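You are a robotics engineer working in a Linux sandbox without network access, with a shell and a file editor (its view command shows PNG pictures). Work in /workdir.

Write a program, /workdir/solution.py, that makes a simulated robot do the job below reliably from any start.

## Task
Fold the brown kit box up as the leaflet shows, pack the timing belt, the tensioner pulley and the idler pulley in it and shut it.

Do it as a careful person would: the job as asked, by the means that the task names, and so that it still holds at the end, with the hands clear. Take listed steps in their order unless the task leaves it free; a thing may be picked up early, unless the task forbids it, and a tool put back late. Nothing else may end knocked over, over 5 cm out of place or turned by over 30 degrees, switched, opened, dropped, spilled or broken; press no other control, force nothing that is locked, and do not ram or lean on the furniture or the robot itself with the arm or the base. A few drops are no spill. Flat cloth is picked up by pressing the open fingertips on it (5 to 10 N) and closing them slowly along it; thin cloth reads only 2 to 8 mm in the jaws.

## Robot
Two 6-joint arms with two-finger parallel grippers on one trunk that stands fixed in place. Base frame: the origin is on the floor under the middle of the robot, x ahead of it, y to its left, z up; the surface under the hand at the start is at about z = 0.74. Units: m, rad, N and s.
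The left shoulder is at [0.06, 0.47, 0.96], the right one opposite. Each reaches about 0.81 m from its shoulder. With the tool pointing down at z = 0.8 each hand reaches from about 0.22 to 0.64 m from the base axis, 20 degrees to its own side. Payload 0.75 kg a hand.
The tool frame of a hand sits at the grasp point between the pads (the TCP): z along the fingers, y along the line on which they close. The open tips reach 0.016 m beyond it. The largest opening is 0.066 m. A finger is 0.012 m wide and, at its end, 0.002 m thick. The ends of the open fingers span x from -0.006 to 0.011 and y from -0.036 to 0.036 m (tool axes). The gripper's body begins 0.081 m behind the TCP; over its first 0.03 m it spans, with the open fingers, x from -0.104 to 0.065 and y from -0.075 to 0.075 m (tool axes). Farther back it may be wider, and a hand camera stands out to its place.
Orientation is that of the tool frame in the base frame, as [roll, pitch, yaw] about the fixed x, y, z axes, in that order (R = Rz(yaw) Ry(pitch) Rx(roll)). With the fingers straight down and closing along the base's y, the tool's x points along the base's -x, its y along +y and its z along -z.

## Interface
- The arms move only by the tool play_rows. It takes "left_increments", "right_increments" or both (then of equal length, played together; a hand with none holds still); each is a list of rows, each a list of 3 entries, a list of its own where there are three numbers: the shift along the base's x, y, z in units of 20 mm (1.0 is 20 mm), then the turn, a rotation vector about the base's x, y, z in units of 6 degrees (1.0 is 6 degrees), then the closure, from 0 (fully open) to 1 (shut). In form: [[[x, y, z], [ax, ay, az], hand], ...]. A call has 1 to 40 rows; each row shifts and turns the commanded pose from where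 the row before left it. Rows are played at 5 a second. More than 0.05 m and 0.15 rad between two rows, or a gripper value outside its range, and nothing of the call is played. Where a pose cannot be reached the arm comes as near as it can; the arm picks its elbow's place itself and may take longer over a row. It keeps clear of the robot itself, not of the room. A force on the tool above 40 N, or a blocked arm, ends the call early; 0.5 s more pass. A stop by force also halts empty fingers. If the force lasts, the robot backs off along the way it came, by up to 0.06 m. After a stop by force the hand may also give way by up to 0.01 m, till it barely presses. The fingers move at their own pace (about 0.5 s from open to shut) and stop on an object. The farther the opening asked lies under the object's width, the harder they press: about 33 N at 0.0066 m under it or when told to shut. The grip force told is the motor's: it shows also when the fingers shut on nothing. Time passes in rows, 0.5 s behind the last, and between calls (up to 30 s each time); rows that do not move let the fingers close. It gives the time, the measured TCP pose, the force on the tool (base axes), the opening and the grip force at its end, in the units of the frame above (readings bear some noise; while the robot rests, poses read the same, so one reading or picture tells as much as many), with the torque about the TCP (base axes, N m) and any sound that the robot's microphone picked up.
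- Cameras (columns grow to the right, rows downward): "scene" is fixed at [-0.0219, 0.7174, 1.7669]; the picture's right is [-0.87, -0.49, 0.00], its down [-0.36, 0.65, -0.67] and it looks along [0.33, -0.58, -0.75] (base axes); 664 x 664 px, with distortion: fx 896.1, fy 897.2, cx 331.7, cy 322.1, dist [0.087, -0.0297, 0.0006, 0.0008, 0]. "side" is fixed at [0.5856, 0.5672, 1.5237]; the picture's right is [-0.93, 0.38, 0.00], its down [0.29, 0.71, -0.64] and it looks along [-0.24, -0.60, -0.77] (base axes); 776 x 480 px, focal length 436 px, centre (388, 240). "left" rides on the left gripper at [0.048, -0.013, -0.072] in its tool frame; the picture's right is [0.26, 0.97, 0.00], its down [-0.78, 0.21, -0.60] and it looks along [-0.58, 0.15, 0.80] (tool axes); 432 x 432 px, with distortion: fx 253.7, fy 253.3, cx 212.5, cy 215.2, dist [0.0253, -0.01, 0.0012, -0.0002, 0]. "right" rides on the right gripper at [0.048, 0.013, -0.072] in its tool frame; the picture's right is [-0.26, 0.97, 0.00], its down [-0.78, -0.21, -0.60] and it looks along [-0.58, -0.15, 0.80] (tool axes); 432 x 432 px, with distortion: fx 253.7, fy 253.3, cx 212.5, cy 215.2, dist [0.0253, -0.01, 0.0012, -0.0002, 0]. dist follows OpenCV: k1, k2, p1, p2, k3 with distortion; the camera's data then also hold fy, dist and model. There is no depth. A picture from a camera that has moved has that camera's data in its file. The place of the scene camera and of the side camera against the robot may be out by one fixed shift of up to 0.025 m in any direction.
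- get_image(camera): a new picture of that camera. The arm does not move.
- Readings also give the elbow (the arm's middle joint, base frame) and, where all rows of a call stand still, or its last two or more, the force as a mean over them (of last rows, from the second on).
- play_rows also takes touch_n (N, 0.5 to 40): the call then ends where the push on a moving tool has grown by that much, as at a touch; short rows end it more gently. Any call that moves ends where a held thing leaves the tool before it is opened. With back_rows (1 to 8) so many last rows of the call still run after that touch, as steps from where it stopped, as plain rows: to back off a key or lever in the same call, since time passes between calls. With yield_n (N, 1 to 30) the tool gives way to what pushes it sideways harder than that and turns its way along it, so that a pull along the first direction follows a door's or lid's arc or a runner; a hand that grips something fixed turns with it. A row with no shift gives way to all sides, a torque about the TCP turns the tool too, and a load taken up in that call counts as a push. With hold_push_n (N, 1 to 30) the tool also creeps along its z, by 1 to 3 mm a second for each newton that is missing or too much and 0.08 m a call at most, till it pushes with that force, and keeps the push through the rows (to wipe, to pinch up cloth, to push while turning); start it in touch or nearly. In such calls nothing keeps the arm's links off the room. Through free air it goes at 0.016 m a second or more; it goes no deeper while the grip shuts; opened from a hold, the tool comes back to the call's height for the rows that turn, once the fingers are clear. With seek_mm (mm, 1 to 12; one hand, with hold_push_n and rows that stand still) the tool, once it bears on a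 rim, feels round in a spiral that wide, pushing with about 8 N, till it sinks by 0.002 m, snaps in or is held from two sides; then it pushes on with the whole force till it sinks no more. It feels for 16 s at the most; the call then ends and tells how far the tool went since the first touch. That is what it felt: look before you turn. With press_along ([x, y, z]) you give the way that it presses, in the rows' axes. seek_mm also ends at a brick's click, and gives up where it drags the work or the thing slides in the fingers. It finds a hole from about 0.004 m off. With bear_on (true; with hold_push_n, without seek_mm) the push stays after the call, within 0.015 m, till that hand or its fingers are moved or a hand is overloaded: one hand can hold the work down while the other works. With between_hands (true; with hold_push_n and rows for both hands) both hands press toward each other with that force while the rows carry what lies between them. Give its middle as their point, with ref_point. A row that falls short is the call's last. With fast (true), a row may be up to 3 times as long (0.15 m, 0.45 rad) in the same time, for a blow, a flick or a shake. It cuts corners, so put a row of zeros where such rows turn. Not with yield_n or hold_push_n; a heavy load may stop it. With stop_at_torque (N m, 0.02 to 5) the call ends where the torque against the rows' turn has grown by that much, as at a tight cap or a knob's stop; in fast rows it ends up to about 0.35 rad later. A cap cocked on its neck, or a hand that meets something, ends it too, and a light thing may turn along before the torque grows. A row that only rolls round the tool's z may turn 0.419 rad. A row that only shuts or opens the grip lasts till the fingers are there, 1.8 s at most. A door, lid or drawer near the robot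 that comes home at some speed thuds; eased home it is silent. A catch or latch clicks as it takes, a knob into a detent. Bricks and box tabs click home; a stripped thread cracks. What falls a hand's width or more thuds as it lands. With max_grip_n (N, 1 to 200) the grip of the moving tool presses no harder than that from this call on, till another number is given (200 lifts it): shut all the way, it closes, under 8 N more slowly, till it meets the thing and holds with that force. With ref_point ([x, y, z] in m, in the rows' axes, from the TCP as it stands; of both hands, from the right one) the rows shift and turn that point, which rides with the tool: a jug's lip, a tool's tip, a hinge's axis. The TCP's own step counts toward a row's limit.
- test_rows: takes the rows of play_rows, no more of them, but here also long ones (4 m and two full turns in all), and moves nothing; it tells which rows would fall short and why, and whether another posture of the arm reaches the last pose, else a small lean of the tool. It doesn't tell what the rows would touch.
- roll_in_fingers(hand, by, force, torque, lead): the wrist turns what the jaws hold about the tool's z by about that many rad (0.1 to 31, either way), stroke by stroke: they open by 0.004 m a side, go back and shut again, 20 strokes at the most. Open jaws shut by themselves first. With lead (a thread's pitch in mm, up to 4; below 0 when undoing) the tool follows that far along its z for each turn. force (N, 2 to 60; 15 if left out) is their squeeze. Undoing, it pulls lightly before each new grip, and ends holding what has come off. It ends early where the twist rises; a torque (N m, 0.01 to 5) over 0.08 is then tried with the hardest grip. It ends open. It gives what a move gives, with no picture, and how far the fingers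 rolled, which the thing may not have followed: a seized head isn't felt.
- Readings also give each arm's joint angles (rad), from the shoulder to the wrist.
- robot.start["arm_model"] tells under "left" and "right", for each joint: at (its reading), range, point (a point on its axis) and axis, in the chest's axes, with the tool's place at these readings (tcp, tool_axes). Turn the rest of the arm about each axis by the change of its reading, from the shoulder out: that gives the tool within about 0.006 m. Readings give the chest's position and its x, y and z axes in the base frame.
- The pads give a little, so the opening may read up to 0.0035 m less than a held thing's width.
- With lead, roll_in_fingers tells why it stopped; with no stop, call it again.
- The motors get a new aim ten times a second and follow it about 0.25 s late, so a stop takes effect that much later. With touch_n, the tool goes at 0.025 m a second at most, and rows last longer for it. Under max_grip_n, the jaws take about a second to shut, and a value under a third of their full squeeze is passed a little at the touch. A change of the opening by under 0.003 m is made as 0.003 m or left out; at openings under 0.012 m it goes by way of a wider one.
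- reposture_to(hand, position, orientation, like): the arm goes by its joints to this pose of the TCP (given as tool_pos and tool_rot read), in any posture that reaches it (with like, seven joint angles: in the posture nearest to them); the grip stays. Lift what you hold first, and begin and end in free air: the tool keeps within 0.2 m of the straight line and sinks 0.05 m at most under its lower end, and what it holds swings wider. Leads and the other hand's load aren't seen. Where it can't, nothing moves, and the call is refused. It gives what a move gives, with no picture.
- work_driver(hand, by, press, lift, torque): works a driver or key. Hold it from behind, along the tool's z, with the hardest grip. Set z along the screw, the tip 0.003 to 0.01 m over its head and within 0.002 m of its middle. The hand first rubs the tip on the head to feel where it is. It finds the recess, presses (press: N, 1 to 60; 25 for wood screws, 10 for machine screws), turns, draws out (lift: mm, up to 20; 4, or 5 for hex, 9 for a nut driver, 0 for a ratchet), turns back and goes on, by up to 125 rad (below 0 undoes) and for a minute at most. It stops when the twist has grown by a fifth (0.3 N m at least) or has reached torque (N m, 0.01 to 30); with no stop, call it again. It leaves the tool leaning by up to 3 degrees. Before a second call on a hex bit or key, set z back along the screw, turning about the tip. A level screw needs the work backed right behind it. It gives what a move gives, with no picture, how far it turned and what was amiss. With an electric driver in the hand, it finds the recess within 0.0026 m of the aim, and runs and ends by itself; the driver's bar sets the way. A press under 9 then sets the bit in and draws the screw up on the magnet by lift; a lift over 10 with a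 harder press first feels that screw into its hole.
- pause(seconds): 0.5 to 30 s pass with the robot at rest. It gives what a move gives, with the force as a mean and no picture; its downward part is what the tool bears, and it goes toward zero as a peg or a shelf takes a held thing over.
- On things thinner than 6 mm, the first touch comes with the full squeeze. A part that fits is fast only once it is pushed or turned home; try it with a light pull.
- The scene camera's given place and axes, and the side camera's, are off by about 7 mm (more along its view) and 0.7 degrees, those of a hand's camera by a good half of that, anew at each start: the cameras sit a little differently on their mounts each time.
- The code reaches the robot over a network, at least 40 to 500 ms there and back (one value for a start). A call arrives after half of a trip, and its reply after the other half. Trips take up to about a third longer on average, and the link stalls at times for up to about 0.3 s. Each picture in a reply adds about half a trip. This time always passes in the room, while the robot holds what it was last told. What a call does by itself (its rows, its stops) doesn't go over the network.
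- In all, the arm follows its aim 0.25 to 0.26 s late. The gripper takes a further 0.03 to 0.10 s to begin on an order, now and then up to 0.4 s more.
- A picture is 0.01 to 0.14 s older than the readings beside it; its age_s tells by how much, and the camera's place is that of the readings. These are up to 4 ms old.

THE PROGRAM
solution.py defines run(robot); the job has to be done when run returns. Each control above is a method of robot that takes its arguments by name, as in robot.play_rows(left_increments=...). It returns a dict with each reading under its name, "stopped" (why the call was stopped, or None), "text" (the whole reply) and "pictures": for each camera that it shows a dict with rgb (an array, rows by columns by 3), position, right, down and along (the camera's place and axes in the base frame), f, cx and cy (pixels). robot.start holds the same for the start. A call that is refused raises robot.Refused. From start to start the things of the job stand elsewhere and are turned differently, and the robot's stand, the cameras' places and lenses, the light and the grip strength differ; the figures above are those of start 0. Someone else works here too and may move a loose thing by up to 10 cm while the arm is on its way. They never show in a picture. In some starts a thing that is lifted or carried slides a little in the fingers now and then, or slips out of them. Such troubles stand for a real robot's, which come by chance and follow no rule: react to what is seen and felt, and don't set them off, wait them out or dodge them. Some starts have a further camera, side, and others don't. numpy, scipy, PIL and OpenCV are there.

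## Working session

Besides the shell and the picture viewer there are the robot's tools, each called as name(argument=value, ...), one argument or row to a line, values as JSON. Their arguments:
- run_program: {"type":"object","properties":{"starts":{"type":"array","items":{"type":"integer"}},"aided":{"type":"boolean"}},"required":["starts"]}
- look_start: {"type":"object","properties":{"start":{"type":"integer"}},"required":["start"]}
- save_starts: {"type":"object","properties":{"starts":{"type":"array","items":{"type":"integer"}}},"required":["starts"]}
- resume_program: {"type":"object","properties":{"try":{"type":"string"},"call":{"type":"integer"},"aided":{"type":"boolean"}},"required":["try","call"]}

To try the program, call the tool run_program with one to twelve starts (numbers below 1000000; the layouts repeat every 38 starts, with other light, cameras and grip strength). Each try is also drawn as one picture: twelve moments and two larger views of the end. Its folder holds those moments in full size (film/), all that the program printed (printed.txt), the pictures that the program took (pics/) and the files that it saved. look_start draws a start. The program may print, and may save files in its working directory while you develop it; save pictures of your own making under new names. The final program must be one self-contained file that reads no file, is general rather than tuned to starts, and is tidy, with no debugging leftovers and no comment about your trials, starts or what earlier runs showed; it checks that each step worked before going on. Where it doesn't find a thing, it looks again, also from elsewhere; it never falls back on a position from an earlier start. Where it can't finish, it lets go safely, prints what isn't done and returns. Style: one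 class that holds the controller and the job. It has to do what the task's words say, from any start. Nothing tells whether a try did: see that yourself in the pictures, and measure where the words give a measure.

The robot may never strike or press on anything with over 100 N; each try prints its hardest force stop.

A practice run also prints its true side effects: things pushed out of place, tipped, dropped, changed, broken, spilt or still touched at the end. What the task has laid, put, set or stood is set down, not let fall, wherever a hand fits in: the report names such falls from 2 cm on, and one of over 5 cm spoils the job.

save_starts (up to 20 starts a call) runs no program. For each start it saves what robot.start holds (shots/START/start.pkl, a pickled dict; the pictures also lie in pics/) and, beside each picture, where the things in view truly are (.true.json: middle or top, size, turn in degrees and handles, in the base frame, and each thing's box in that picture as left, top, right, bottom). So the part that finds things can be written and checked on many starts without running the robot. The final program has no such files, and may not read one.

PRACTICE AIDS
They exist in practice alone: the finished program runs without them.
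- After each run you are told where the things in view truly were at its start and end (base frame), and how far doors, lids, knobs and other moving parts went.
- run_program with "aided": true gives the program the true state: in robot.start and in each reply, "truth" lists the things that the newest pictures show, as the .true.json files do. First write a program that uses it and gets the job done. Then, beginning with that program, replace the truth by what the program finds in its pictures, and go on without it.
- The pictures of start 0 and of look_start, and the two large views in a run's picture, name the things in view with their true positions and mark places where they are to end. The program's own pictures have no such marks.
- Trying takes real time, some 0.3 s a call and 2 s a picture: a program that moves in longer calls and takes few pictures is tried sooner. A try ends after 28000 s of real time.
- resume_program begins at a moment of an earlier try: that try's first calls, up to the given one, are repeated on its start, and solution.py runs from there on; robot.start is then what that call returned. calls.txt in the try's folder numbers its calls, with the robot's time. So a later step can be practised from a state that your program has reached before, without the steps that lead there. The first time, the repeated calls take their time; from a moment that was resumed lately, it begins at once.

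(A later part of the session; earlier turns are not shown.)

```bash
cd /workdir && cat src/10_arm.py src/30_touch.py src/40_fold.py src/90_dev.py
```

```text
    # ---------------------------------------------------------------- kinematics

    @staticmethod
    def forward(hand, q):
        upper = rot_z(q[0]) @ rot_y(q[1] + CRANK)
        fore = rot_z(q[0]) @ rot_y(q[1] + q[2])
        R = fore @ rot_z(q[3]) @ rot_y(q[4]) @ rot_z(q[5])
        return SHOULDER[hand] + upper[:, 2] * UPPER_ARM + fore[:, 2] * FOREARM + R[:, 2] * HAND, R

    @staticmethod
    def inverse(hand, p, R):
        """The joint angles for a pose; the arm points at a wrist place that it cannot reach."""
        w = p - R[:, 2] * HAND - SHOULDER[hand]
        bend = np.arccos(np.clip((w @ w - UPPER_ARM ** 2 - FOREARM ** 2) / (2 * UPPER_ARM * FOREARM), -1, 1))
        waist = np.arctan2(w[1], w[0])
        lean = (np.arctan2(np.hypot(w[0], w[1]), w[2])
                - np.arctan2(FOREARM * np.sin(bend), UPPER_ARM + FOREARM * np.cos(bend)))
        M = (rot_z(waist) @ rot_y(lean + bend)).T @ R
        return np.array([waist, lean - CRANK, bend + CRANK, np.arctan2(M[1, 2], M[0, 2]),
                         np.arccos(np.clip(M[2, 2], -1, 1)), np.arctan2(M[2, 1], -M[2, 0])])

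    def jacobian(self, hand, q):
        p = self.forward(hand, q)[0]
        return np.column_stack([(self.forward(hand, q + d)[0] - p) / 1e-5 for d in np.eye(6) * 1e-5])

    def read_pose(self, hand):
        return (np.array(self.reading[hand + "_tool_pos"]),
                Rotation.from_euler("xyz", self.reading[hand + "_tool_rot"]).as_matrix())

    def joints(self, hand):
        return self.inverse(hand, *self.read_pose(hand))

    def corrected(self, hand, q, errors=None):
        """Where the tool truly is when its joints read q."""
        e = self.errors[hand] if errors is None else errors
        p, R = self.forward(hand, q + e[6:12])
        return p + e[12:15], R

    def pose(self, hand):
        return self.corrected(hand, self.joints(hand))

    def joints_for(self, hand, p, R):
        e = self.errors[hand]
        return self.inverse(hand, p - e[12:15], R) - e[6:12]

    # -------------------------------------------------------------------- motion

    def note(self, reply):
        self.reading.update(reply)
        return reply

    def wake(self):
        """Brings both arms to their resting poses, from where their commands are known exactly."""
        for hand in HANDS:
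            p, R = self.rest_pose(hand)
            self.note(self.robot.reposture_to(hand=hand, position=p.tolist(),
                                              orientation=Rotation.from_matrix(R).as_euler("xyz").tolist()))
            self.command[hand], self.goal[hand], self.aim[hand] = (p, R), Pose(*self.pose(hand)), self.joints(hand)
            self.slack[hand], self.trim[hand] = np.zeros(6), np.zeros(3)

    @staticmethod
    def rest_pose(hand):
        return SHOULDER[hand] * [0, 1, 0] + [0.33, 0, 0.98], tool_axes(-UP, [0, 1, 0])

    @staticmethod
    def sag(q):
        """How far each joint gives way to the arm's weight."""
        fore = rot_y(q[1] + q[2])
        wrist = fore @ rot_z(q[3])
        lever = np.cross(UP, (wrist @ rot_y(q[4]))[:, 2])
        return 1e-3 * np.array([0, 17.3 * np.sin(q[1] + CRANK) + 9.7 * fore[0, 2] + 2.8 * lever[1], 11.3 * fore[0, 2],
                                6.5 * lever @ fore[:, 2], 3.9 * lever @ wrist[:, 1], 0])

    def command_for(self, hand, pose):
        """What to command for a pose, against sag and friction and to push as hard as it says."""
        q = self.joints_for(hand, pose.p + self.trim[hand], pose.R)
        self.slack[hand] = np.clip(self.slack[hand] + (q - self.aim[hand]) / 0.001, -1, 1)
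        self.goal[hand], self.aim[hand] = pose._replace(gap=None), q
        self.gap[hand] = self.gap[hand] if pose.gap is None else pose.gap
        lead = self.jacobian(hand, q).T @ pose.push / JOINT_STIFFNESS - self.sag(q)
        return self.forward(hand, q + lead + self.slack[hand] * (JOINT_LAG + 0.44 * np.abs(lead)))

    def rows_for(self, ways):
        """The rows for ways of poses, {hand: [Pose, ...]}, and for each row the index of the pose it leads to."""
        rows, index = {hand: [] for hand in ways}, []
        for i in range(max(map(len, ways.values()))):
            steps = {}
            for hand, way in ways.items():
                (p0, R0), (p, R) = self.command[hand], self.command_for(hand, way[min(i, len(way) - 1)])
                steps[hand], self.command[hand] = (p - p0, rotvec(R @ R0.T)), (p, R)
            n = 1 + int(max(max(np.linalg.norm(d) / 0.045, np.linalg.norm(w) / 0.145) for d, w in steps.values()))
            index += [i] * n
            for hand, (d, w) in steps.items():
                closure = float(np.clip(1 - self.gap[hand] / OPENING, 0, 1))
                rows[hand] += [[(d / n / 0.02).tolist(), (w / n / np.radians(6)).tolist(), closure]] * n
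        return rows, index

    def play(self, ways, retries=3, **options):
        """Plays ways of poses, and goes on where card has only brushed both fingers; says whether it got there."""
        ways = {hand: [pose._replace(gap=self.gap[hand]) if pose.gap is None and i == 0 else pose
                       for i, pose in enumerate(way)] for hand, way in ways.items()}
        rows, index = self.rows_for(ways)
        for first in range(0, len(index), 40):
            reply = self.note(self.robot.play_rows(**{h + "_increments": r[first:first + 40] for h, r in rows.items()},
                                                   **options))
            if reply["stopped"] or "out of reach" in reply["text"]:
                break
        else:
            return True
        row = re.search(r"row (\d+)", reply["text"])
        done = index[min(first + (int(row[1]) - 1 if row else 0), len(index) - 1)]
        brushed = "left the tool" in str(reply["stopped"])
        for hand in HANDS if reply["stopped"] else ways:
            self.aim[hand] = self.joints(hand)
            self.command[hand] = self.forward(hand, self.aim[hand] - self.sag(self.aim[hand]))
            self.unsure.add(hand)
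        for hand in ways:
            self.goal[hand] = Pose(*self.pose(hand))
        rest = {hand: way[min(done, len(way) - 1):] for hand, way in ways.items()}
        return brushed and retries > 0 and self.play({**{h: [self.goal[h]] for h in HANDS}, **rest}, retries - 1, **options)

    def between(self, hand, poses, step):
        """The way from the hand's goal through these poses, cut into rows."""
        p0, R0 = self.goal[hand][:2]
        way = []
        for p, R, *rest in poses:
            w = rotvec(R @ R0.T)
            n = int(max(1, np.ceil(np.linalg.norm(p - p0) / step), np.ceil(np.linalg.norm(w) / 0.12)))
            way += [Pose(p0 + (p - p0) * k / n, turn(w * k / n) @ R0, *rest) for k in range(1, n + 1)]
            p0, R0 = p, R
        return way

    def move(self, hand, *poses, step=0.025, **options):
        return self.play({hand: self.between(hand, poses, step)}, **options)

    def move_both(self, step=0.025, **ways):
        return self.play({hand: self.between(hand, way, step) for hand, way in ways.items()})

    def swing(self, hand, p, R):
        """The way to a pose by the joints, for long turns in free air."""
        start, goal = self.joints_for(hand, *self.goal[hand][:2]), self.joints_for(hand, p, R)
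        n = int(np.ceil(np.abs((goal - start) / [0.05, 0.05, 0.06, 0.07, 0.07, 0.09]).max())) + 1
        return [self.corrected(hand, start + (goal - start) * k / n) for k in range(1, n + 1)]

    def learn(self, hand, gain=0.7):
        """In free air: takes the hand's miss into the moves to come, and tells its size."""
        p, R = self.pose(hand)
        miss = self.goal[hand].p - p
        if hand in self.unsure:
            self.command[hand] = self.command[hand][0] - miss, R @ self.goal[hand].R.T @ self.command[hand][1]
            self.unsure.remove(hand)
        else:
            self.trim[hand] = np.clip(self.trim[hand] + gain * miss, -0.005, 0.005)
        return np.linalg.norm(miss)

    def set_grip(self, hand, gap, **options):
        return self.play({hand: [self.goal[hand]._replace(gap=gap)] * 2}, **options)

    # ------------------------------------------------------- hands in the box frame

    def stance(self, camera, lean_u=0.0, lean_v=0.0):
        """Tool axes: upright with the hand's camera toward that direction, then leant (degrees) so that the
        fingers point that far toward +u and +v."""
        fingers = unit([np.tan(np.radians(lean_u)), np.tan(np.radians(lean_v)), -1])
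        axis = np.cross(-W, fingers)
        x = turn(axis / np.sinc(np.arccos(-fingers[2]) / np.pi)) @ unit(camera)
        z, x = self.heading(fingers), self.heading(x)
        return np.column_stack([x, np.cross(z, x), z])

    def at(self, point, R, finger=None, push=(0, 0, 0), gap=None):
        """The pose that puts a fingertip on a point (mm): the one on that side, or the middle between both."""
        side = 0 if finger is None else np.sign(R[:, 1] @ self.heading(finger))
        tip = TIP + [0, side * (OPENING if gap is None else max(gap, 0)) / 2, 0]
        return Pose(self.world(point) - R @ tip, R, self.heading(push), gap)

    def fingertip(self, hand, finger=None):
        p, R = self.pose(hand)
        side = 0 if finger is None else np.sign(R[:, 1] @ self.heading(finger))
        return self.local(p + R @ (TIP + [0, side * self.reading[hand + "_finger_gap"] / 2, 0]))

    def go(self, hand, *poses):
        """By the joints to the first pose, and straight on through the others."""
        return self.move(hand, *self.swing(hand, *poses[0][:2]), *poses[1:], step=0.035)

    def on(self, panel, point, folds=None):
        """Where a point of a panel, given as on the flat blank, is."""
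        R, t = self.placements(folds)[panel]
        return R @ np.asarray(point, float) + t

    def reaching(self, hand, point, least=0.0):
        """Tool axes leant away from the shoulder, by at least so many degrees, and enough to reach the point."""
        way = (self.world(point) - SHOULDER[hand]) * [1, 1, 0]
        lean = max(np.radians(least), np.arcsin(np.clip((np.linalg.norm(way) - 0.555) / (HAND + TIP[2]), 0, 0.75)))
        way = unit(way) @ self.box_axes(self.box[2])
        return self.stance(-way, *np.degrees(np.arctan(np.tan(lean) * way[:2])))

    def rise(self, hand, height=85):
        p, R = self.goal[hand][:2]
        self.move(hand, (p + UP * max(0, BENCH + height * MM - (p + R @ TIP)[2]), R))

    def pin(self, hand, point, force=22, lean=(20, 38)):
        """Holds the card down on the bench with the shut fingertips."""
        lean = (lean[0], lean[1] if hand == self.front else -lean[1])
        R, spot = self.stance((-1, -0.3 * np.sign(lean[1]), 0), *lean), np.array([*point, 0.0])
        self.gap[hand] = 0
        self.go(hand, self.at(spot + 90 * W, R), self.at(spot + 14 * W, R))
        self.learn(hand)
        self.move(hand, self.at(spot + 6 * W, R), self.at(spot + 5 * W, R, push=-8 * W), self.at(spot + 5 * W, R, push=-force * W))

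    def park(self, hand):
        self.rise(hand)
        self.go(hand, self.rest_pose(hand))

    # -------------------------------------------------------------------- folding

    def swung(self, panel, angle):
        """The way out along a panel from its crease, and its inner face's normal, at a fold angle."""
        R = self.placements({panel: angle})[panel][0]
        return R @ PANELS[panel][2], R[:, 2]

    def pick_up_edge(self, hand, edge, inward, radius, angle, R, force=9):
        """Presses a fingertip against a flat edge and raises that by friction, on an arc about its crease."""
        out = -inward
        self.gap[hand] = OPENING
        self.go(hand, self.at(edge + 8 * out + 85 * W, R, out), self.at(edge + 8 * out + 10 * W, R, out))
        self.learn(hand)
        self.move(hand, self.at(edge + 5 * out + 3 * W, R, out), self.at(edge + 5 * out, R, out, -5 * W))
        start = edge + W * self.fingertip(hand, out)[2]
        self.move(hand, *[self.at(start, R, out, push * inward - 4 * W) for push in np.linspace(3, force + 1, 3)])
        touch = self.fingertip(hand, out)
        rays = [out * np.cos(a) + W * np.sin(a) for a in np.radians(np.linspace(0, angle, 1 + int(angle * max(0.2, radius / 500))))]
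        arc = [touch + radius * (ray - out) for ray in rays]
        self.move(hand, *[self.at(p, R, out, -force * ray) for p, ray in zip(arc, rays)],
                  self.at(arc[-1], R, out, -3 * rays[-1]), self.at(arc[-1] + 8 * rays[-1], R, out))

    def sweep_way(self, panel, edge, R, angles, force):
        """Poses in which the outer fingertip bears on a panel near a point of its edge, at these fold angles."""
        out = PANELS[panel][2]
        along = np.cross(W, out)
        down = R[:, 2] @ self.box_axes(self.box[2])
        down = unit(down - along * (down @ along))
        pad = np.cross(along, down) * -np.sign(np.cross(along, down) @ out)
        way = []
        for angle in angles:
            ray, normal = self.swung(panel, angle)
            corner = self.on(panel, edge, {panel: angle})
            if down @ normal < 0:
                way.append(self.at(corner + down * np.clip((3 - corner[2]) / down[2], 0, 12), R, out, force * pad))
            else:
                way.append(self.at(corner - 9 * ray, R, out, force * normal))
        return way


import pickle, base64, zlib
np.set_printoptions(precision=1, suppress=True, linewidth=200)
class Dev(KitBoxJob):
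    def __init__(s, robot):
        s.truth = {}; s.npic = 0; s.piclog = []
        super().__init__(robot if 'scene' in robot.start.get('pictures', {}) else type('R', (), {'start': dict(robot.start, pictures={'scene': 0})}))
        s.robot = robot; s.reading = dict(robot.start); s.note(robot.start)
    def note(s, r):
        if r.get('truth'):
            for t in s.truth.values(): t['stale'] = True
        for t in r.get('truth') or []: s.truth[t['name'].replace('brown kit box ', '')] = dict(t)
        w, l, b = (s.truth.get(n) for n in ('back wall', 'lid', 'brown kit box'))
        if l and b and not l.get('stale') and (not w or w.get('stale')):
            yaw = np.radians(b['yaw']); d = (np.array(l['centre']) - b['centre']) * 1e3; a = np.radians(l['now'])
            s.truth['back wall'] = dict(now=np.degrees(np.arctan2(d[2], d[:2] @ [-np.sin(yaw), np.cos(yaw)] - 91.6) - np.arctan2(86.5 * np.sin(a), 48 + 86.5 * np.cos(a))), centre=[0, 0, 0], derived=True)
        ex=[l for l in (r.get('text') or '').split('\n') if l and not l.startswith(('t:','left_','right_','chest ','left joints allow','right joints allow','truth','stops so far'))]
        if ex: print('   >>',' | '.join(ex)[:200])
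        return super().note(r)
    def look(s, name):
        g = s.robot.get_image
        class Rb:
            def get_image(_, camera):
                r = g(camera=camera); s.note({'truth': r.get('truth')}); return r
        rb = s.robot; s.robot = Rb()
        try: p = super().look(name)
        finally: s.robot = rb
        s.piclog.append((dict(p), {k: dict(v) for k, v in s.truth.items()}, s.state(), {k: v for k, v in s.reading.items() if k not in ('pictures', 'truth', 'text', 'arm_model')}))
        return p
    def state(s):
        import copy
        return copy.deepcopy({k: {h: tuple(g) for h, g in v.items()} if k == 'goal' else v for k, v in s.__dict__.items() if k not in ('robot', 'sightings', 'piclog', 'reading', 'truth')})
    def mark(s, tag):
        s.note(s.robot.pause(seconds=0.5))
        pickle.dump((s.reading['t'], s.state()), open(f'state_{tag}.pkl', 'wb'))
    def restore(s):
        s.__dict__.update(pickle.loads(zlib.decompress(base64.b64decode(STATE)))); s.sightings = []
        if hasattr(s, 'closure'): s.gap = {h: OPENING * (1 - c) for h, c in s.__dict__.pop('closure').items()}
        s.goal = {h: Pose(*g) for h, g in s.goal.items()}
    def dump(s):
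        pickle.dump(s.piclog, open('pics.pkl', 'wb'))
    def tname(s, n):
        if isinstance(n, str): return {'flap': 'lid flap'}.get(n, n)
        return ('left ' if n[1] * s.sense < 0 else 'right ') + {'wing': 'lid wing'}.get(n[0], n[0])
    def true(s, n):
        return s.truth.get(s.tname(n), {}).get('now', np.nan)
    def cheat(s, *names):
        """box pose and folds from the truth, relative to the first call"""
        b = s.truth.get('brown kit box')
        if b:
            t = np.array([*b['centre'][:2], np.radians(b['yaw'])])
            if not hasattr(s, 'off'): s.off = s.box - t
            s.box = t + s.off
        for n in names:
            if np.isfinite(s.true(n)): s.folds[n] = s.true(n)
    def rep(s, tag, h=None, f=None, names=()):
        b = s.truth.get('brown kit box')
        o = f'{tag}:'
        if h: o += f" tip {s.fingertip(h, f)} e{s.local(s.pose(h)[0]) - s.local(s.goal[h][0])} F {np.array(s.reading[h + '_contact_force']) @ s.box_axes(s.box[2])}"
        if b: o += f" box {np.round(s.local(np.array(b['centre']) + [*getattr(s, 'off', [0, 0])[:2], 0]))} {(b['yaw'] - np.degrees(s.box[2]) + 180) % 360 - 180:.0f} t{b['tilt']}"
        o += ' | ' + ' '.join(f"{s.true(n):.1f}" + '~' * bool(s.truth.get(s.tname(n), {}).get('stale')) for n in names)
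        print(o)
def run(robot):
    s = Dev(robot)
    try: experiment(s)
    except Trouble as e: print('TROUBLE',e); s.look('scene'); s.mark('fail')
    finally: s.dump()
```

```bash
cd /workdir && cat exp/lib.py
```

```text
def cs(a): return np.cos(np.radians(a)),np.sin(np.radians(a))
def lift_side(s,k):
    h=s.front; ear=('front ear',k); N=(('side',k),ear); out=-V
    for i in range(3):
        s.pick_up_edge(h,np.array([k*118,-148.9,0.]),V,60.7,60,s.stance(-U,0 if k<0 else 12,5)); pass
        if not s.true(ear)<15: break
    need(s,ear,15)
    s.folds[ear]=22
    EA=50; r=np.array([0,-cs(EA)[0],cs(EA)[1]]); n=np.array([0,r[2],-r[1]])
    R=turn(s.heading(n)*s.sense*np.radians(-14 if k<0 else 0))@s.stance(-U,0,90-EA)
    T=np.array([k*131,-88.2,1.5])+16*r
    s.move(h,s.at((k*125,-160,45),R,out),s.at((k*131,-156,6),R,out),s.at((k*131,-120,7),R,out),s.at(T-5*n,R,out))
    s.move(h,*[s.at(T-5*n,R,out,gap=g) for g in (0.055,0.044,0.033,0.022,0.013)],*[s.at(T,R,gap=0)]*4)
    p0,R0=s.at(T,R)[:2]; o=s.world((k*96.5,0,1.5))
    def pose(a):
        Q=turn(s.heading(V)*s.sense*np.radians(-k*a)); return o+Q@(p0-o),Q@R0
    s.move(h,*[pose(a) for a in range(5,51,5)])
    s.note(s.robot.pause(seconds=4))
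    s.move(h,*[pose(a) for a in range(45,24,-5)]); s.folds['side',k]=25
    s.gap[h]=0.02; p,R=pose(25); s.move(h,(p,R),(p,R),(p-0.06*R[:,2],R))
    s.folds[ear]=27; s.rise(h)
def need(s,n,lo):
    if not hasattr(s,'dry') and not s.true(n)>=lo: raise Trouble(f'{n} {s.true(n)}')
def sweep_side(s,k,top=168):
    h=s.front; N=(('side',k),('front ear',k),('back ear',k)); side=N[0]; need(s,side,14)
    s.gap[h]=OPENING; out=k*U; R=s.stance(-V,15,3) if k<0 else s.stance(V,-8,25); E=np.array([k*144.7,-60,0])
    s.go(h,s.at(E+7*out+85*W,R,out),s.at(E+7*out+5*W,R,out)); s.learn(h)
    s.move(h,*s.sweep_way(side,E,R,(20,24),1),*s.sweep_way(side,E,R,(28,32,36),3),*s.sweep_way(side,E,R,range(40,91,5),5)); s.rep(90,h,out,N); need(s,side,70)
    s.folds[side]=88; A=s.on(side,E-9*out)
    tw=[s.at(A+6*cs(phi)[1]*out,turn(R[:,2]*np.radians(-k*s.sense*phi))@R,out+V,-5*out) for phi in np.linspace(0,86 if k<0 else 80,14)]
    s.move(h,*tw); s.rep('twist',h,out+V,N); s.move(h,*tw[::-2],tw[0])
    s.move(h,*s.sweep_way(side,E,R,range(95,121,5),5))
    s.move(h,*s.sweep_way(side,E,R,np.linspace(125,150,6),6)); s.rep(150,h,out,N); s.move(h,*s.sweep_way(side,E,R,np.linspace(154,top,5),7)); s.rep(top,h,out,N); print('   pin F',s.reading[s.back+'_contact_force']); need(s,side,125)
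    s.note(s.robot.pause(seconds=10))
    way=s.sweep_way(side,E,R,np.linspace(top,75,8),0)
    s.move(h,*way,(way[-1][0]+0.05*UP,R)); s.rep('back',h,out,N); s.folds['side',k]=88
    s.folds['front ear',k]=s.folds['back ear',k]=-20
def sweep_ear(s,h,ear,top=140):
    k=ear[1]; N=(('side',k),ear); e=-1 if h==s.front else 1
    R=s.reaching(h,(k*110,e*85,45),15); s.gap[h]=0
    def P(a):
        c=s.on(ear,(k*142,e*(88.2+42),-10),{ear:a}); p=s.world(c)-R@(TIP-[0,0,0.018]); return p,R
    a0=s.folds[ear]-30; p,_=P(a0)
    s.go(h,(p+0.055*UP,R),(p,R)); s.learn(h)
    A=np.linspace(a0,top,20)
    for i in range(0,20,getattr(s,'fine',20)): s.move(h,*[P(a) for a in A[i:i+getattr(s,'fine',20)]]); s.rep('ear',h,None,N)
    s.note(s.robot.pause(seconds=6)); p,_=P(65)
    s.move(h,*[P(a) for a in np.linspace(top,65,7)],(p+0.06*UP,R)); s.rep('back',h,None,N); s.folds[ear]=82; need(s,ear,60)
FN=('front wall','wall top','inner wall',('side',-1),('side',1),('front ear',-1),('front ear',1))
def lift_front(s):
    f,b=s.front,s.back; u=-78
    Rb=s.stance(V,0,-25); G=np.array([-96.5,10,26.]); s.gap[b]=0.04; s.gap[f]=0
    Rf=s.stance(-U,0,40)
    s.go(b,s.at(G+70*W,Rb),s.at(G+30*W,Rb)); s.learn(b); s.move(b,s.at(G,Rb)); s.set_grip(b,0)
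    s.go(f,s.at((u,-215,85),Rf),s.at((u,-215,9),Rf)); s.learn(f)
    s.move(b,s.at(G+28*W,Rb),step=0.008); s.rep('raised',b,None,FN); s.look('scene'); s.look(f)
    s.move(f,s.at((u,-178,6),Rf),step=0.012)
    s.move(b,s.at(G,Rb),s.at(G,Rb,push=-12*W),step=0.008); s.rep('lowered',b,None,FN)
    s.move(f,*[roll_way(s,a,0,u) for a in range(15,51,5)]); s.rep('50',f,V,FN)
    s.note(s.robot.pause(seconds=2))
    s.move(f,*[roll_way(s,a,0,u) for a in range(45,10,-8)],s.at((u,-205,20),Rf),s.at((0,-205,20),Rf)); s.rep('set',f,V,FN)
    s.move(b,s.at(G,Rb)); s.set_grip(b,0.03); s.rise(b)
    need(s,'front wall',8); s.folds['front wall']=20
def roll_way(s,f,t,u=0):
    top=np.interp(t,(0,25,110,180),(0,13,96,96)); folds={'front wall':f,'wall top':top,'inner wall':t-top}
    B=s.on('inner wall',(u,np.interp(f+t,(40,80,188,228),(-182,-178,-180,-190)),0),folds); n=s.placements(folds)['inner wall'][0][:,2]
    lean=np.interp(f+t,(90,180,215,240),(40,35,18,2)); R=s.stance(-U,0,lean)
    B=B-2*V*np.interp(t,(60,120),(1,0))
    gap=np.clip((B[1]+93.1+np.interp(t,(0,30,90,115),(0,7,6,0)))/cs(lean)[0],0,66)*MM
    if t<90: gap=max(gap,np.interp(f,(42,88),(0,0.05)))
    push=n*np.interp(f+t,(30,90,120),(1,2.5,5))
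    if t>90: push=push*W
    return s.at(B,R,V,push,gap)
def roll_front(s):
    h=s.front; s.gap[h]=0; R=s.stance(-U,0,40)
    s.move(h,s.at((0,-205,15),R))
    s.move(h,*[roll_way(s,f,0) for f in range(15,86,5)]); s.rep('85',h,V,FN)
    for lo,hi in ((0,30),(30,60),(60,90),(90,120),(120,150),(150,180)):
        s.move(h,*[roll_way(s,90,t) for t in np.linspace(lo,hi,5)]); s.rep(hi,h,V,FN); print('     gap',s.reading[h+'_finger_gap'],s.gap[h],s.reading[h+'_grip_force'])
        if hi in (90,150): s.look(s.back); s.look(h)
    s.set_grip(h,0); s.rep('pinch',h,V,FN); print(s.reading[h+'_finger_gap'])
    s.set_grip(h,0.03); s.rise(h); s.rep('off',h,V,FN)
def turn_ear(s,h,ear,top=140,lean=85):
    k=ear[1]; side=('side',k); N=(side,ear)
    def P(a,gap=None,up=0,sg=lean):
        f={ear:a,side:sg}; Q=s.placements(f)[ear][0]
        x=s.heading(Q@(-V))*k; z=s.heading(Q@(-k*U))
        return s.at(s.on(ear,(k*(125+up),-88.2-36,1.5),f),np.column_stack([x,np.cross(z,x),z]),gap=gap)
    s.gap[h]=OPENING
    s.go(h,P(-15,up=60,sg=90),P(-15,up=28,sg=90)); s.learn(h)
    s.move(h,P(-15,sg=90),step=0.012); s.move(h,*[P(-15,g,sg=88) for g in (0.05,0.035,0.02,0.01,0,0,0)]); s.rep('grip',h,None,N); print('   gap',s.reading[h+'_finger_gap'])
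    A=np.linspace(-15,top,24)
    for i in range(0,24,getattr(s,'fine',24)): s.move(h,*[P(a) for a in A[i:i+getattr(s,'fine',24)]]); s.rep('ear',h,None,N)
    s.note(s.robot.pause(seconds=6))
    s.move(h,*[P(a) for a in np.linspace(top,80,9)],P(80,0.01),P(80,0.022),P(80,up=50)); s.rep('back',h,None,N); s.folds[ear]=84; need(s,ear,60)
def nudge_side(s,h,k,to=95):
    side=('side',k); R=s.stance(-V,0,22) if h==s.front else s.stance(V,0,-25); s.gap[h]=0
    P=lambda a,up=0: s.at(s.on(side,(k*135,-50 if h==s.front else 50,-3),{side:a})+up*W,R)
    s.go(h,P(55,55),P(55)); s.learn(h); s.move(h,P(75),P(to),P(to),step=0.005); s.rep('nudge',h,None,(side,)); s.move(h,P(65),P(65,55)); s.rep('nudged',h,None,(side,))
LN=('back wall','lid','flap',('wing',-1),('wing',1))
def press_crest(s,h):
    R=s.stance(-V,10,10); s.gap[h]=0; c=np.array([0,-88.5,52.])
    s.go(h,s.at(c+40*W,R),s.at(c+8*W,R)); s.learn(h)
    s.move(h,s.at(c+2*W,R),s.at(c,R,push=-10*W),s.at(c,R,push=-22*W),s.at(c,R,push=-22*W)); s.rep('crest',h,None,FN[:3]); s.move(h,s.at(c+40*W,R)); s.rep('off',h,None,FN[:3])
def raise_back(s):
    h=s.back
    s.pick_up_edge(h,np.array([0,352.8,0.]),-V,260,40,s.stance(-U,0,-12),6); s.rep('lift',h,V,LN[:3]); need(s,'back wall',8)
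    s.gap[h]=0; R=s.stance(-U,0,-40)
    P=lambda a,d=0: s.at(s.on('flap',(0,338+d,0),{'back wall':a,'lid':np.interp(a,(10,25),(0,8))}),R)
    s.move(h,P(30,50),P(4,35),P(4)); s.learn(h)
    s.move(h,*[P(a) for a in np.linspace(8,90,22)]); s.rep('90',h,None,LN[:3]); s.note(s.robot.pause(seconds=3))
    s.move(h,*[P(a) for a in np.linspace(90,38,10)],P(38,40)); s.rep('rest',h,None,LN[:3]); s.folds['back wall']=53; s.folds['lid']=1
def turn_wing(s,k,top=150,cam=1):
    h=s.back; wing=('wing',k)
    def P(a,gap=None,d=0):
        f={wing:a}; Q=s.placements(f)[wing][0]
        x=s.heading(Q@(k*U))*cam; z=s.heading(Q@(-V))
        return s.at(s.on(wing,(k*122,277+d,1.5),f),np.column_stack([x,np.cross(z,x),z]),gap=gap)
    s.gap[h]=OPENING
    s.go(h,P(0,d=75),P(0,d=35)); s.learn(h)
    s.move(h,P(0),step=0.015); s.move(h,*[P(0,g) for g in (0.05,0.035,0.02,0.01,0,0,0)]); s.rep('grip',h,None,LN); print('   gap',s.reading[h+'_finger_gap'])
    s.move(h,*[P(a) for a in np.linspace(0,top,24)]); s.rep('wing',h,None,LN)
    s.note(s.robot.pause(seconds=8))
    s.move(h,*[P(a) for a in np.linspace(top,90,9)],P(90,0.01),P(90,0.022),P(90,d=90)); s.rep('back',h,None,LN); s.folds[wing]=90; need(s,wing,60)
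def bend_flap(s,top=115):
    h=s.back; b0=s.folds['back wall']+s.folds['lid']; wall=s.folds['back wall']
    def P(b,a,gap=None,d=0):
        f={'back wall':wall*b/b0,'lid':b-wall*b/b0,'flap':a}; Q=s.placements(f)['flap'][0]
        x=s.heading(-U); z=s.heading(Q@(-V))
        return s.at(s.on('flap',(0,330+d,1.5),f),np.column_stack([x,np.cross(z,x),z]),gap=gap)
    s.gap[h]=OPENING
    s.go(h,P(b0,0,d=90),P(b0,0,d=40)); s.learn(h)
    s.move(h,P(b0,0),step=0.015); s.move(h,*[P(b0,0,g) for g in (0.05,0.035,0.02,0.01,0,0,0)]); s.rep('grip',h,None,LN); print('   gap',s.reading[h+'_finger_gap'])
    s.move(h,*[P(b0+(5-b0)*t,top*t) for t in np.linspace(0,1,25)]); s.rep('flap',h,None,LN)
    s.note(s.robot.pause(seconds=4))
    s.move(h,*[P(5+7*t,top+(70-top)*t) for t in np.linspace(0,1,7)],P(12,70,0.01),P(12,70,0.022),P(12,70,d=70)); s.rep('back',h,None,LN)
    s.folds.update({'back wall':12,'lid':0,'flap':69})
def rim_pose(s,tilt=0,push=0,up=0,gap=None):
    p,R=s.at((0,-88.3,20+up),s.stance(-U,0,0))[:2]; o=s.world((0,-93.1,0)); Q=turn(s.heading(U)*s.sense*np.radians(tilt))
    return Pose(o+Q@(p-o),Q@R,-push*UP,gap)
def hold_front(s):
    h=s.front; s.gap[h]=0.04
    s.go(h,rim_pose(s,up=75),rim_pose(s,up=40)); s.learn(h); s.move(h,rim_pose(s),step=0.015); s.set_grip(h,0); s.rep('hold',h,None,FN[:3]); print('   gap',s.reading[h+'_finger_gap'])
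def raise_back(s):
    h=s.back; s.gap[h]=0; R=s.stance(-U,0,-40)
    P=lambda a,d=0: s.at(s.on('flap',(0,np.interp(a,(0,60),(336,310))+d,0),{'back wall':0.3*a,'lid':0.7*a}),R)
    s.go(h,s.at((0,375,90),R),s.at((0,375,10),R)); s.learn(h)
    s.move(s.front,rim_pose(s,4),rim_pose(s,8)); s.rep('tilt',s.front,None,LN[:3]); s.look(h)
    s.move(h,s.at((0,336,10),R),step=0.012)
    s.move(s.front,rim_pose(s,4),rim_pose(s,0),rim_pose(s,0,10)); s.rep('untilt',s.front,None,LN[:3])
    for A in (np.linspace(4,45,11),np.linspace(49,70,6),np.linspace(74,95,6)):
        s.move(h,*[P(a) for a in A]); s.rep(A[-1],h,None,LN[:3])
    s.note(s.robot.pause(seconds=3))
    s.move(h,*[P(a) for a in np.linspace(95,42,10)],P(42,70)); s.rep('rest',h,None,LN[:3]); need(s,'lid',20); s.folds['back wall']=17; s.folds['lid']=38
def carry_box(s,box):
    a=s.box.copy(); way=[rim_pose(s,2,up=3)]
    for t in np.linspace(0.1,1,10): s.box=a+(np.array(box)-a)*t; way.append(rim_pose(s,2,up=3))
    s.move(s.front,*way,rim_pose(s),rim_pose(s,0,8)); s.rep('carried',s.front)
def tilted(s,pose,tilt):
    o=s.world((0,-93.1,0)); Q=turn(s.heading(U)*s.sense*np.radians(tilt)); return pose._replace(p=o+Q@(pose.p-o),R=Q@pose.R)
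def wing_pose(s,k,b,l,a=0,gap=None,d=0,cam=-1,ob=30,r=29,tilt=0):
    wing=('wing',k); f={'base':tilt,'back wall':b,'lid':l,wing:a}; Q=s.placements(f)[wing][0]; c,n=cs(ob)
    z=-V*c-k*U*n; x=(k*U*c-V*n)*(cam or -k)
    x,z=s.heading(Q@x),s.heading(Q@z)
    p=s.at(s.on(wing,(k*(92+r),276,1.5),f),np.column_stack([x,np.cross(z,x),z]),gap=gap); return p._replace(p=p.p-d*MM*z)
def raise_back(s,tilt=35):
    f,h=s.front,s.back; s.gap[h]=OPENING; P=lambda *a,**k: wing_pose(s,NEAR,*a,**k)
    a=s.box.copy(); goal=np.array((0.41,0.0,0.28)); s.box=goal; out=P(-1,-1,d=110,tilt=tilt); s.box=a
    s.rise(h,120); s.go(h,out)
    way=[rim_pose(s,t,up=t/3) for t in (4,8,12)]
    for t in np.linspace(0.1,1,10): s.box=a+(goal-a)*t; way.append(rim_pose(s,12+(tilt-12)*t,up=4))
    s.move(f,*way,rim_pose(s,tilt)); s.rep('tilt',f,None,LN[:3]); s.folds['base']=tilt
    s.move(h,P(-1,-1,d=35,tilt=tilt)); s.learn(h); s.look(h)
    s.move(h,P(-1,-1,tilt=tilt),step=0.015); s.move(h,*[P(-1,-1,gap=g,tilt=tilt) for g in (0.05,0.035,0.02,0.01,0,0,0)]); s.rep('grip',h,None,LN); print('   gap',s.reading[h+'_finger_gap'])
    if s.reading[h+'_finger_gap']<0.0008: raise Trouble('missed')
    T=np.linspace(0,1,12); s.folds['base']=0
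    s.play({f:[rim_pose(s,tilt*(1-t),8*t*t) for t in T],h:[P(40*t,18*t,tilt=tilt*(1-t)) for t in T]}); s.rep('down',h,None,LN[:4])
    for B in (np.linspace(44,93,13),):
        s.move(h,*[P(b,18) for b in B]); s.rep(B[-1],h,None,LN[:4])
    s.note(s.robot.pause(seconds=3))
    s.move(h,*[P(93-45*t,18-12*t) for t in np.linspace(0,1,10)]); s.rep('back',h,None,LN[:4]); s.folds.update({'back wall':48,'lid':6})
def turn_wing(s,k,top=138,held=False):
    h=s.back; P=lambda *a,**kw: wing_pose(s,k,s.folds['back wall'],s.folds['lid'],*a,**kw)
    if not held:
        s.gap[h]=OPENING; s.go(h,P(0,d=75),P(0,d=35)); s.learn(h)
        s.move(h,P(0),step=0.015); s.move(h,*[P(0,g) for g in (0.05,0.035,0.02,0.01,0,0,0)]); s.rep('grip',h,None,LN); print('   gap',s.reading[h+'_finger_gap'])
    s.move(h,*[P(a) for a in np.linspace(0,top,22)]); s.rep('wing',h,None,LN)
    s.note(s.robot.pause(seconds=6))
    s.move(h,*[P(a) for a in np.linspace(top,83,9)],P(83,0.01),P(83,0.018),P(83,d=70)); s.rep('back',h,None,LN); s.folds['wing',k]=80; need(s,('wing',k),60)
def flap_pose(s,b,l,a,gap=None,d=0):
    f={'back wall':b,'lid':l,'flap':a}; Q=s.placements(f)['flap'][0]
    x=s.heading(-U); z=s.heading(Q@(-V))
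    return s.at(s.on('flap',(0,330+d,1.5),f),np.column_stack([x,np.cross(z,x),z]),gap=gap)
def bend_flap(s,top=115):
    h=s.back; b,l=s.folds['back wall'],s.folds['lid']; P=lambda *a,**k: flap_pose(s,*a,**k)
    s.gap[h]=OPENING
    s.go(h,P(b,l,0,d=60),P(b,l,0,d=40)); s.learn(h)
    s.move(h,P(b,l,0),step=0.015); s.move(h,*[P(b,l,0,g) for g in (0.05,0.035,0.02,0.01,0,0,0)]); s.rep('grip',h,None,LN); print('   gap',s.reading[h+'_finger_gap'])
    s.folds['flap']=top
    s.move(h,*[P(b+(38-b)*t,l*(1-t),top*t) for t in np.linspace(0,1,25)]); s.rep('flap',h,None,LN)
    s.note(s.robot.pause(seconds=4))
    s.move(h,*[P(38+6*t,0,top+(68-top)*t) for t in np.linspace(0,1,8)],P(44,0,68,0.01),P(44,0,68,0.022),P(44,0,68,d=50)); s.rep('back',h,None,LN)
    s.folds.update({'back wall':44,'lid':0,'flap':68})
def hinge_pose(s,b,l,d=None,push=0):
    d=np.interp(l,(50,70,90),(55.3,58.5,62.6)) if d is None else d
    eps=np.interp(l,(0,50,70,90),(36,40.5,58,76))
    return s.at(s.on('lid',(0,139.6+d,0),{'back wall':b,'lid':l}),s.stance(-U,0,eps-90),-V,push=-push*V,gap=OPENING)
def stop_pose(s,d=0,push=0): return s.at((0,-95-d,32),s.stance(-U,0,50),push=push*V,gap=0)
def tuck_pose(s,l,gap,up=0,push=0):
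    return s.at(s.on('lid',(0,312.6-25,-up),{'back wall':90,'lid':l}),s.stance(-U,0,38),V,push=-push*W,gap=gap)

def transfer(s,h,name,width,spot,closing,grip):
    t=s.truth.get(name,{'centre':{'timing belt':(0.381,0.353),'tensioner pulley':(0.606,-0.284),'idler pulley':(0.423,-0.333)}[name],'yaw':0}); c=np.array([*(np.array(t['centre'][:2])+s.off[:2]),BENCH+0.005])
    if width<0.045: R=tool_axes(-UP,rot_z(np.radians(t['yaw']))@V); lean=0
    else:
        way=unit((c-SHOULDER[h])*[1,1,0]); lean=np.arcsin(np.clip((np.linalg.norm((c-SHOULDER[h])[:2])-0.545)/0.216,0,0.75)); R=tool_axes(way*np.sin(lean)-UP*np.cos(lean),np.cross(UP,way))
    P=lambda p,R,up=0: Pose(p+up*UP-R@TIP,R)
    s.gap[h]=OPENING; s.go(h,P(c,R,0.1),P(c,R,0.035)); s.learn(h); s.look(h); s.move(h,P(c,R),step=0.012); s.set_grip(h,0,max_grip_n=grip); s.note(s.robot.pause(seconds=1)); print(name,s.reading[h+'_finger_gap'],s.reading[h+'_grip_force'],s.reading[h+'_contact_force'])
    y=s.heading(closing); R2=min((rot_z(np.arctan2(k*y[1],k*y[0])-np.arctan2(R[1,1],R[0,1]))@R for k in (1,-1)),key=lambda Q:abs(s.inverse(h,s.world((*spot,60)),Q)[5]))
    d=s.world((*spot,8 if spot[1]<200 else 5))
    H=0.19 if h==s.back else 0.09; s.move(h,P(c,R,H)); s.go(h,P(d,R2,H),P(d,R2,0.05)); print('  F',s.reading[h+'_contact_force'],s.goal[h].p-s.pose(h)[0],s.reading[h+'_finger_gap']); s.move(h,P(d,R2,0.001),step=0.012)
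    s.set_grip(h,width+0.01,max_grip_n=200); s.move(h,P(d,R2,H)); s.go(h,s.rest_pose(h)); s.look(h)
def pack(s):
    transfer(s,'left','timing belt',0.043,(0,38),V,14); transfer(s,'right','tensioner pulley',0.054,(-38,-32),U,25); transfer(s,'right','idler pulley',0.048,(40,-32),U,25)
def pinch_pose(s,k,phi,gap=None,d=0,r=31,ob=35,push=0):
    c,n=cs((180-phi)/2); b,l=s.folds['back wall'],s.folds['lid']
    p=wing_pose(s,k,b,l,-(180-phi)/2,(2*(r*n+1.5*c)*MM if gap is None else gap),d,ob=ob,r=-(r*c-4.3))
    return p._replace(push=s.heading(-push*s.swung(('wing',k),-(180-phi)/2)[0]))
def pinch_wing(s,k,top=155):
    h=s.back; P=lambda *a,**kw: pinch_pose(s,k,*a,**kw); s.gap[h]=OPENING
    s.move(s.front,rim_pose(s,0,15),rim_pose(s,0,24))
    s.go(h,P(95,OPENING,70).shifted(0.05*UP),P(95,OPENING,70),P(95,OPENING,45)); s.learn(h); s.move(h,P(95,OPENING),step=0.012); s.rep('in',h,None,LN); s.rep('  hold',s.front)
    for A in ((85,95,105,115),(123,131,139),(147,top,top,top)):
        s.move(h,*[P(a,push=2.5 if 90<a<140 else 0) for a in A for _ in (0,1)]); s.rep(A[-1],h,None,LN); print('    gap',round(s.gap[h],4),s.reading[h+'_finger_gap'],s.reading[h+'_grip_force'])
    s.note(s.robot.pause(seconds=5)); s.rep('held',h,None,LN)
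    s.move(h,*[P(a) for a in (140,125,110,95)],P(95,OPENING),P(95,OPENING,70),P(95,OPENING,70).shifted(0.06*UP)); s.rep('out',h,None,LN)
    s.move(s.front,rim_pose(s,0,8))
```

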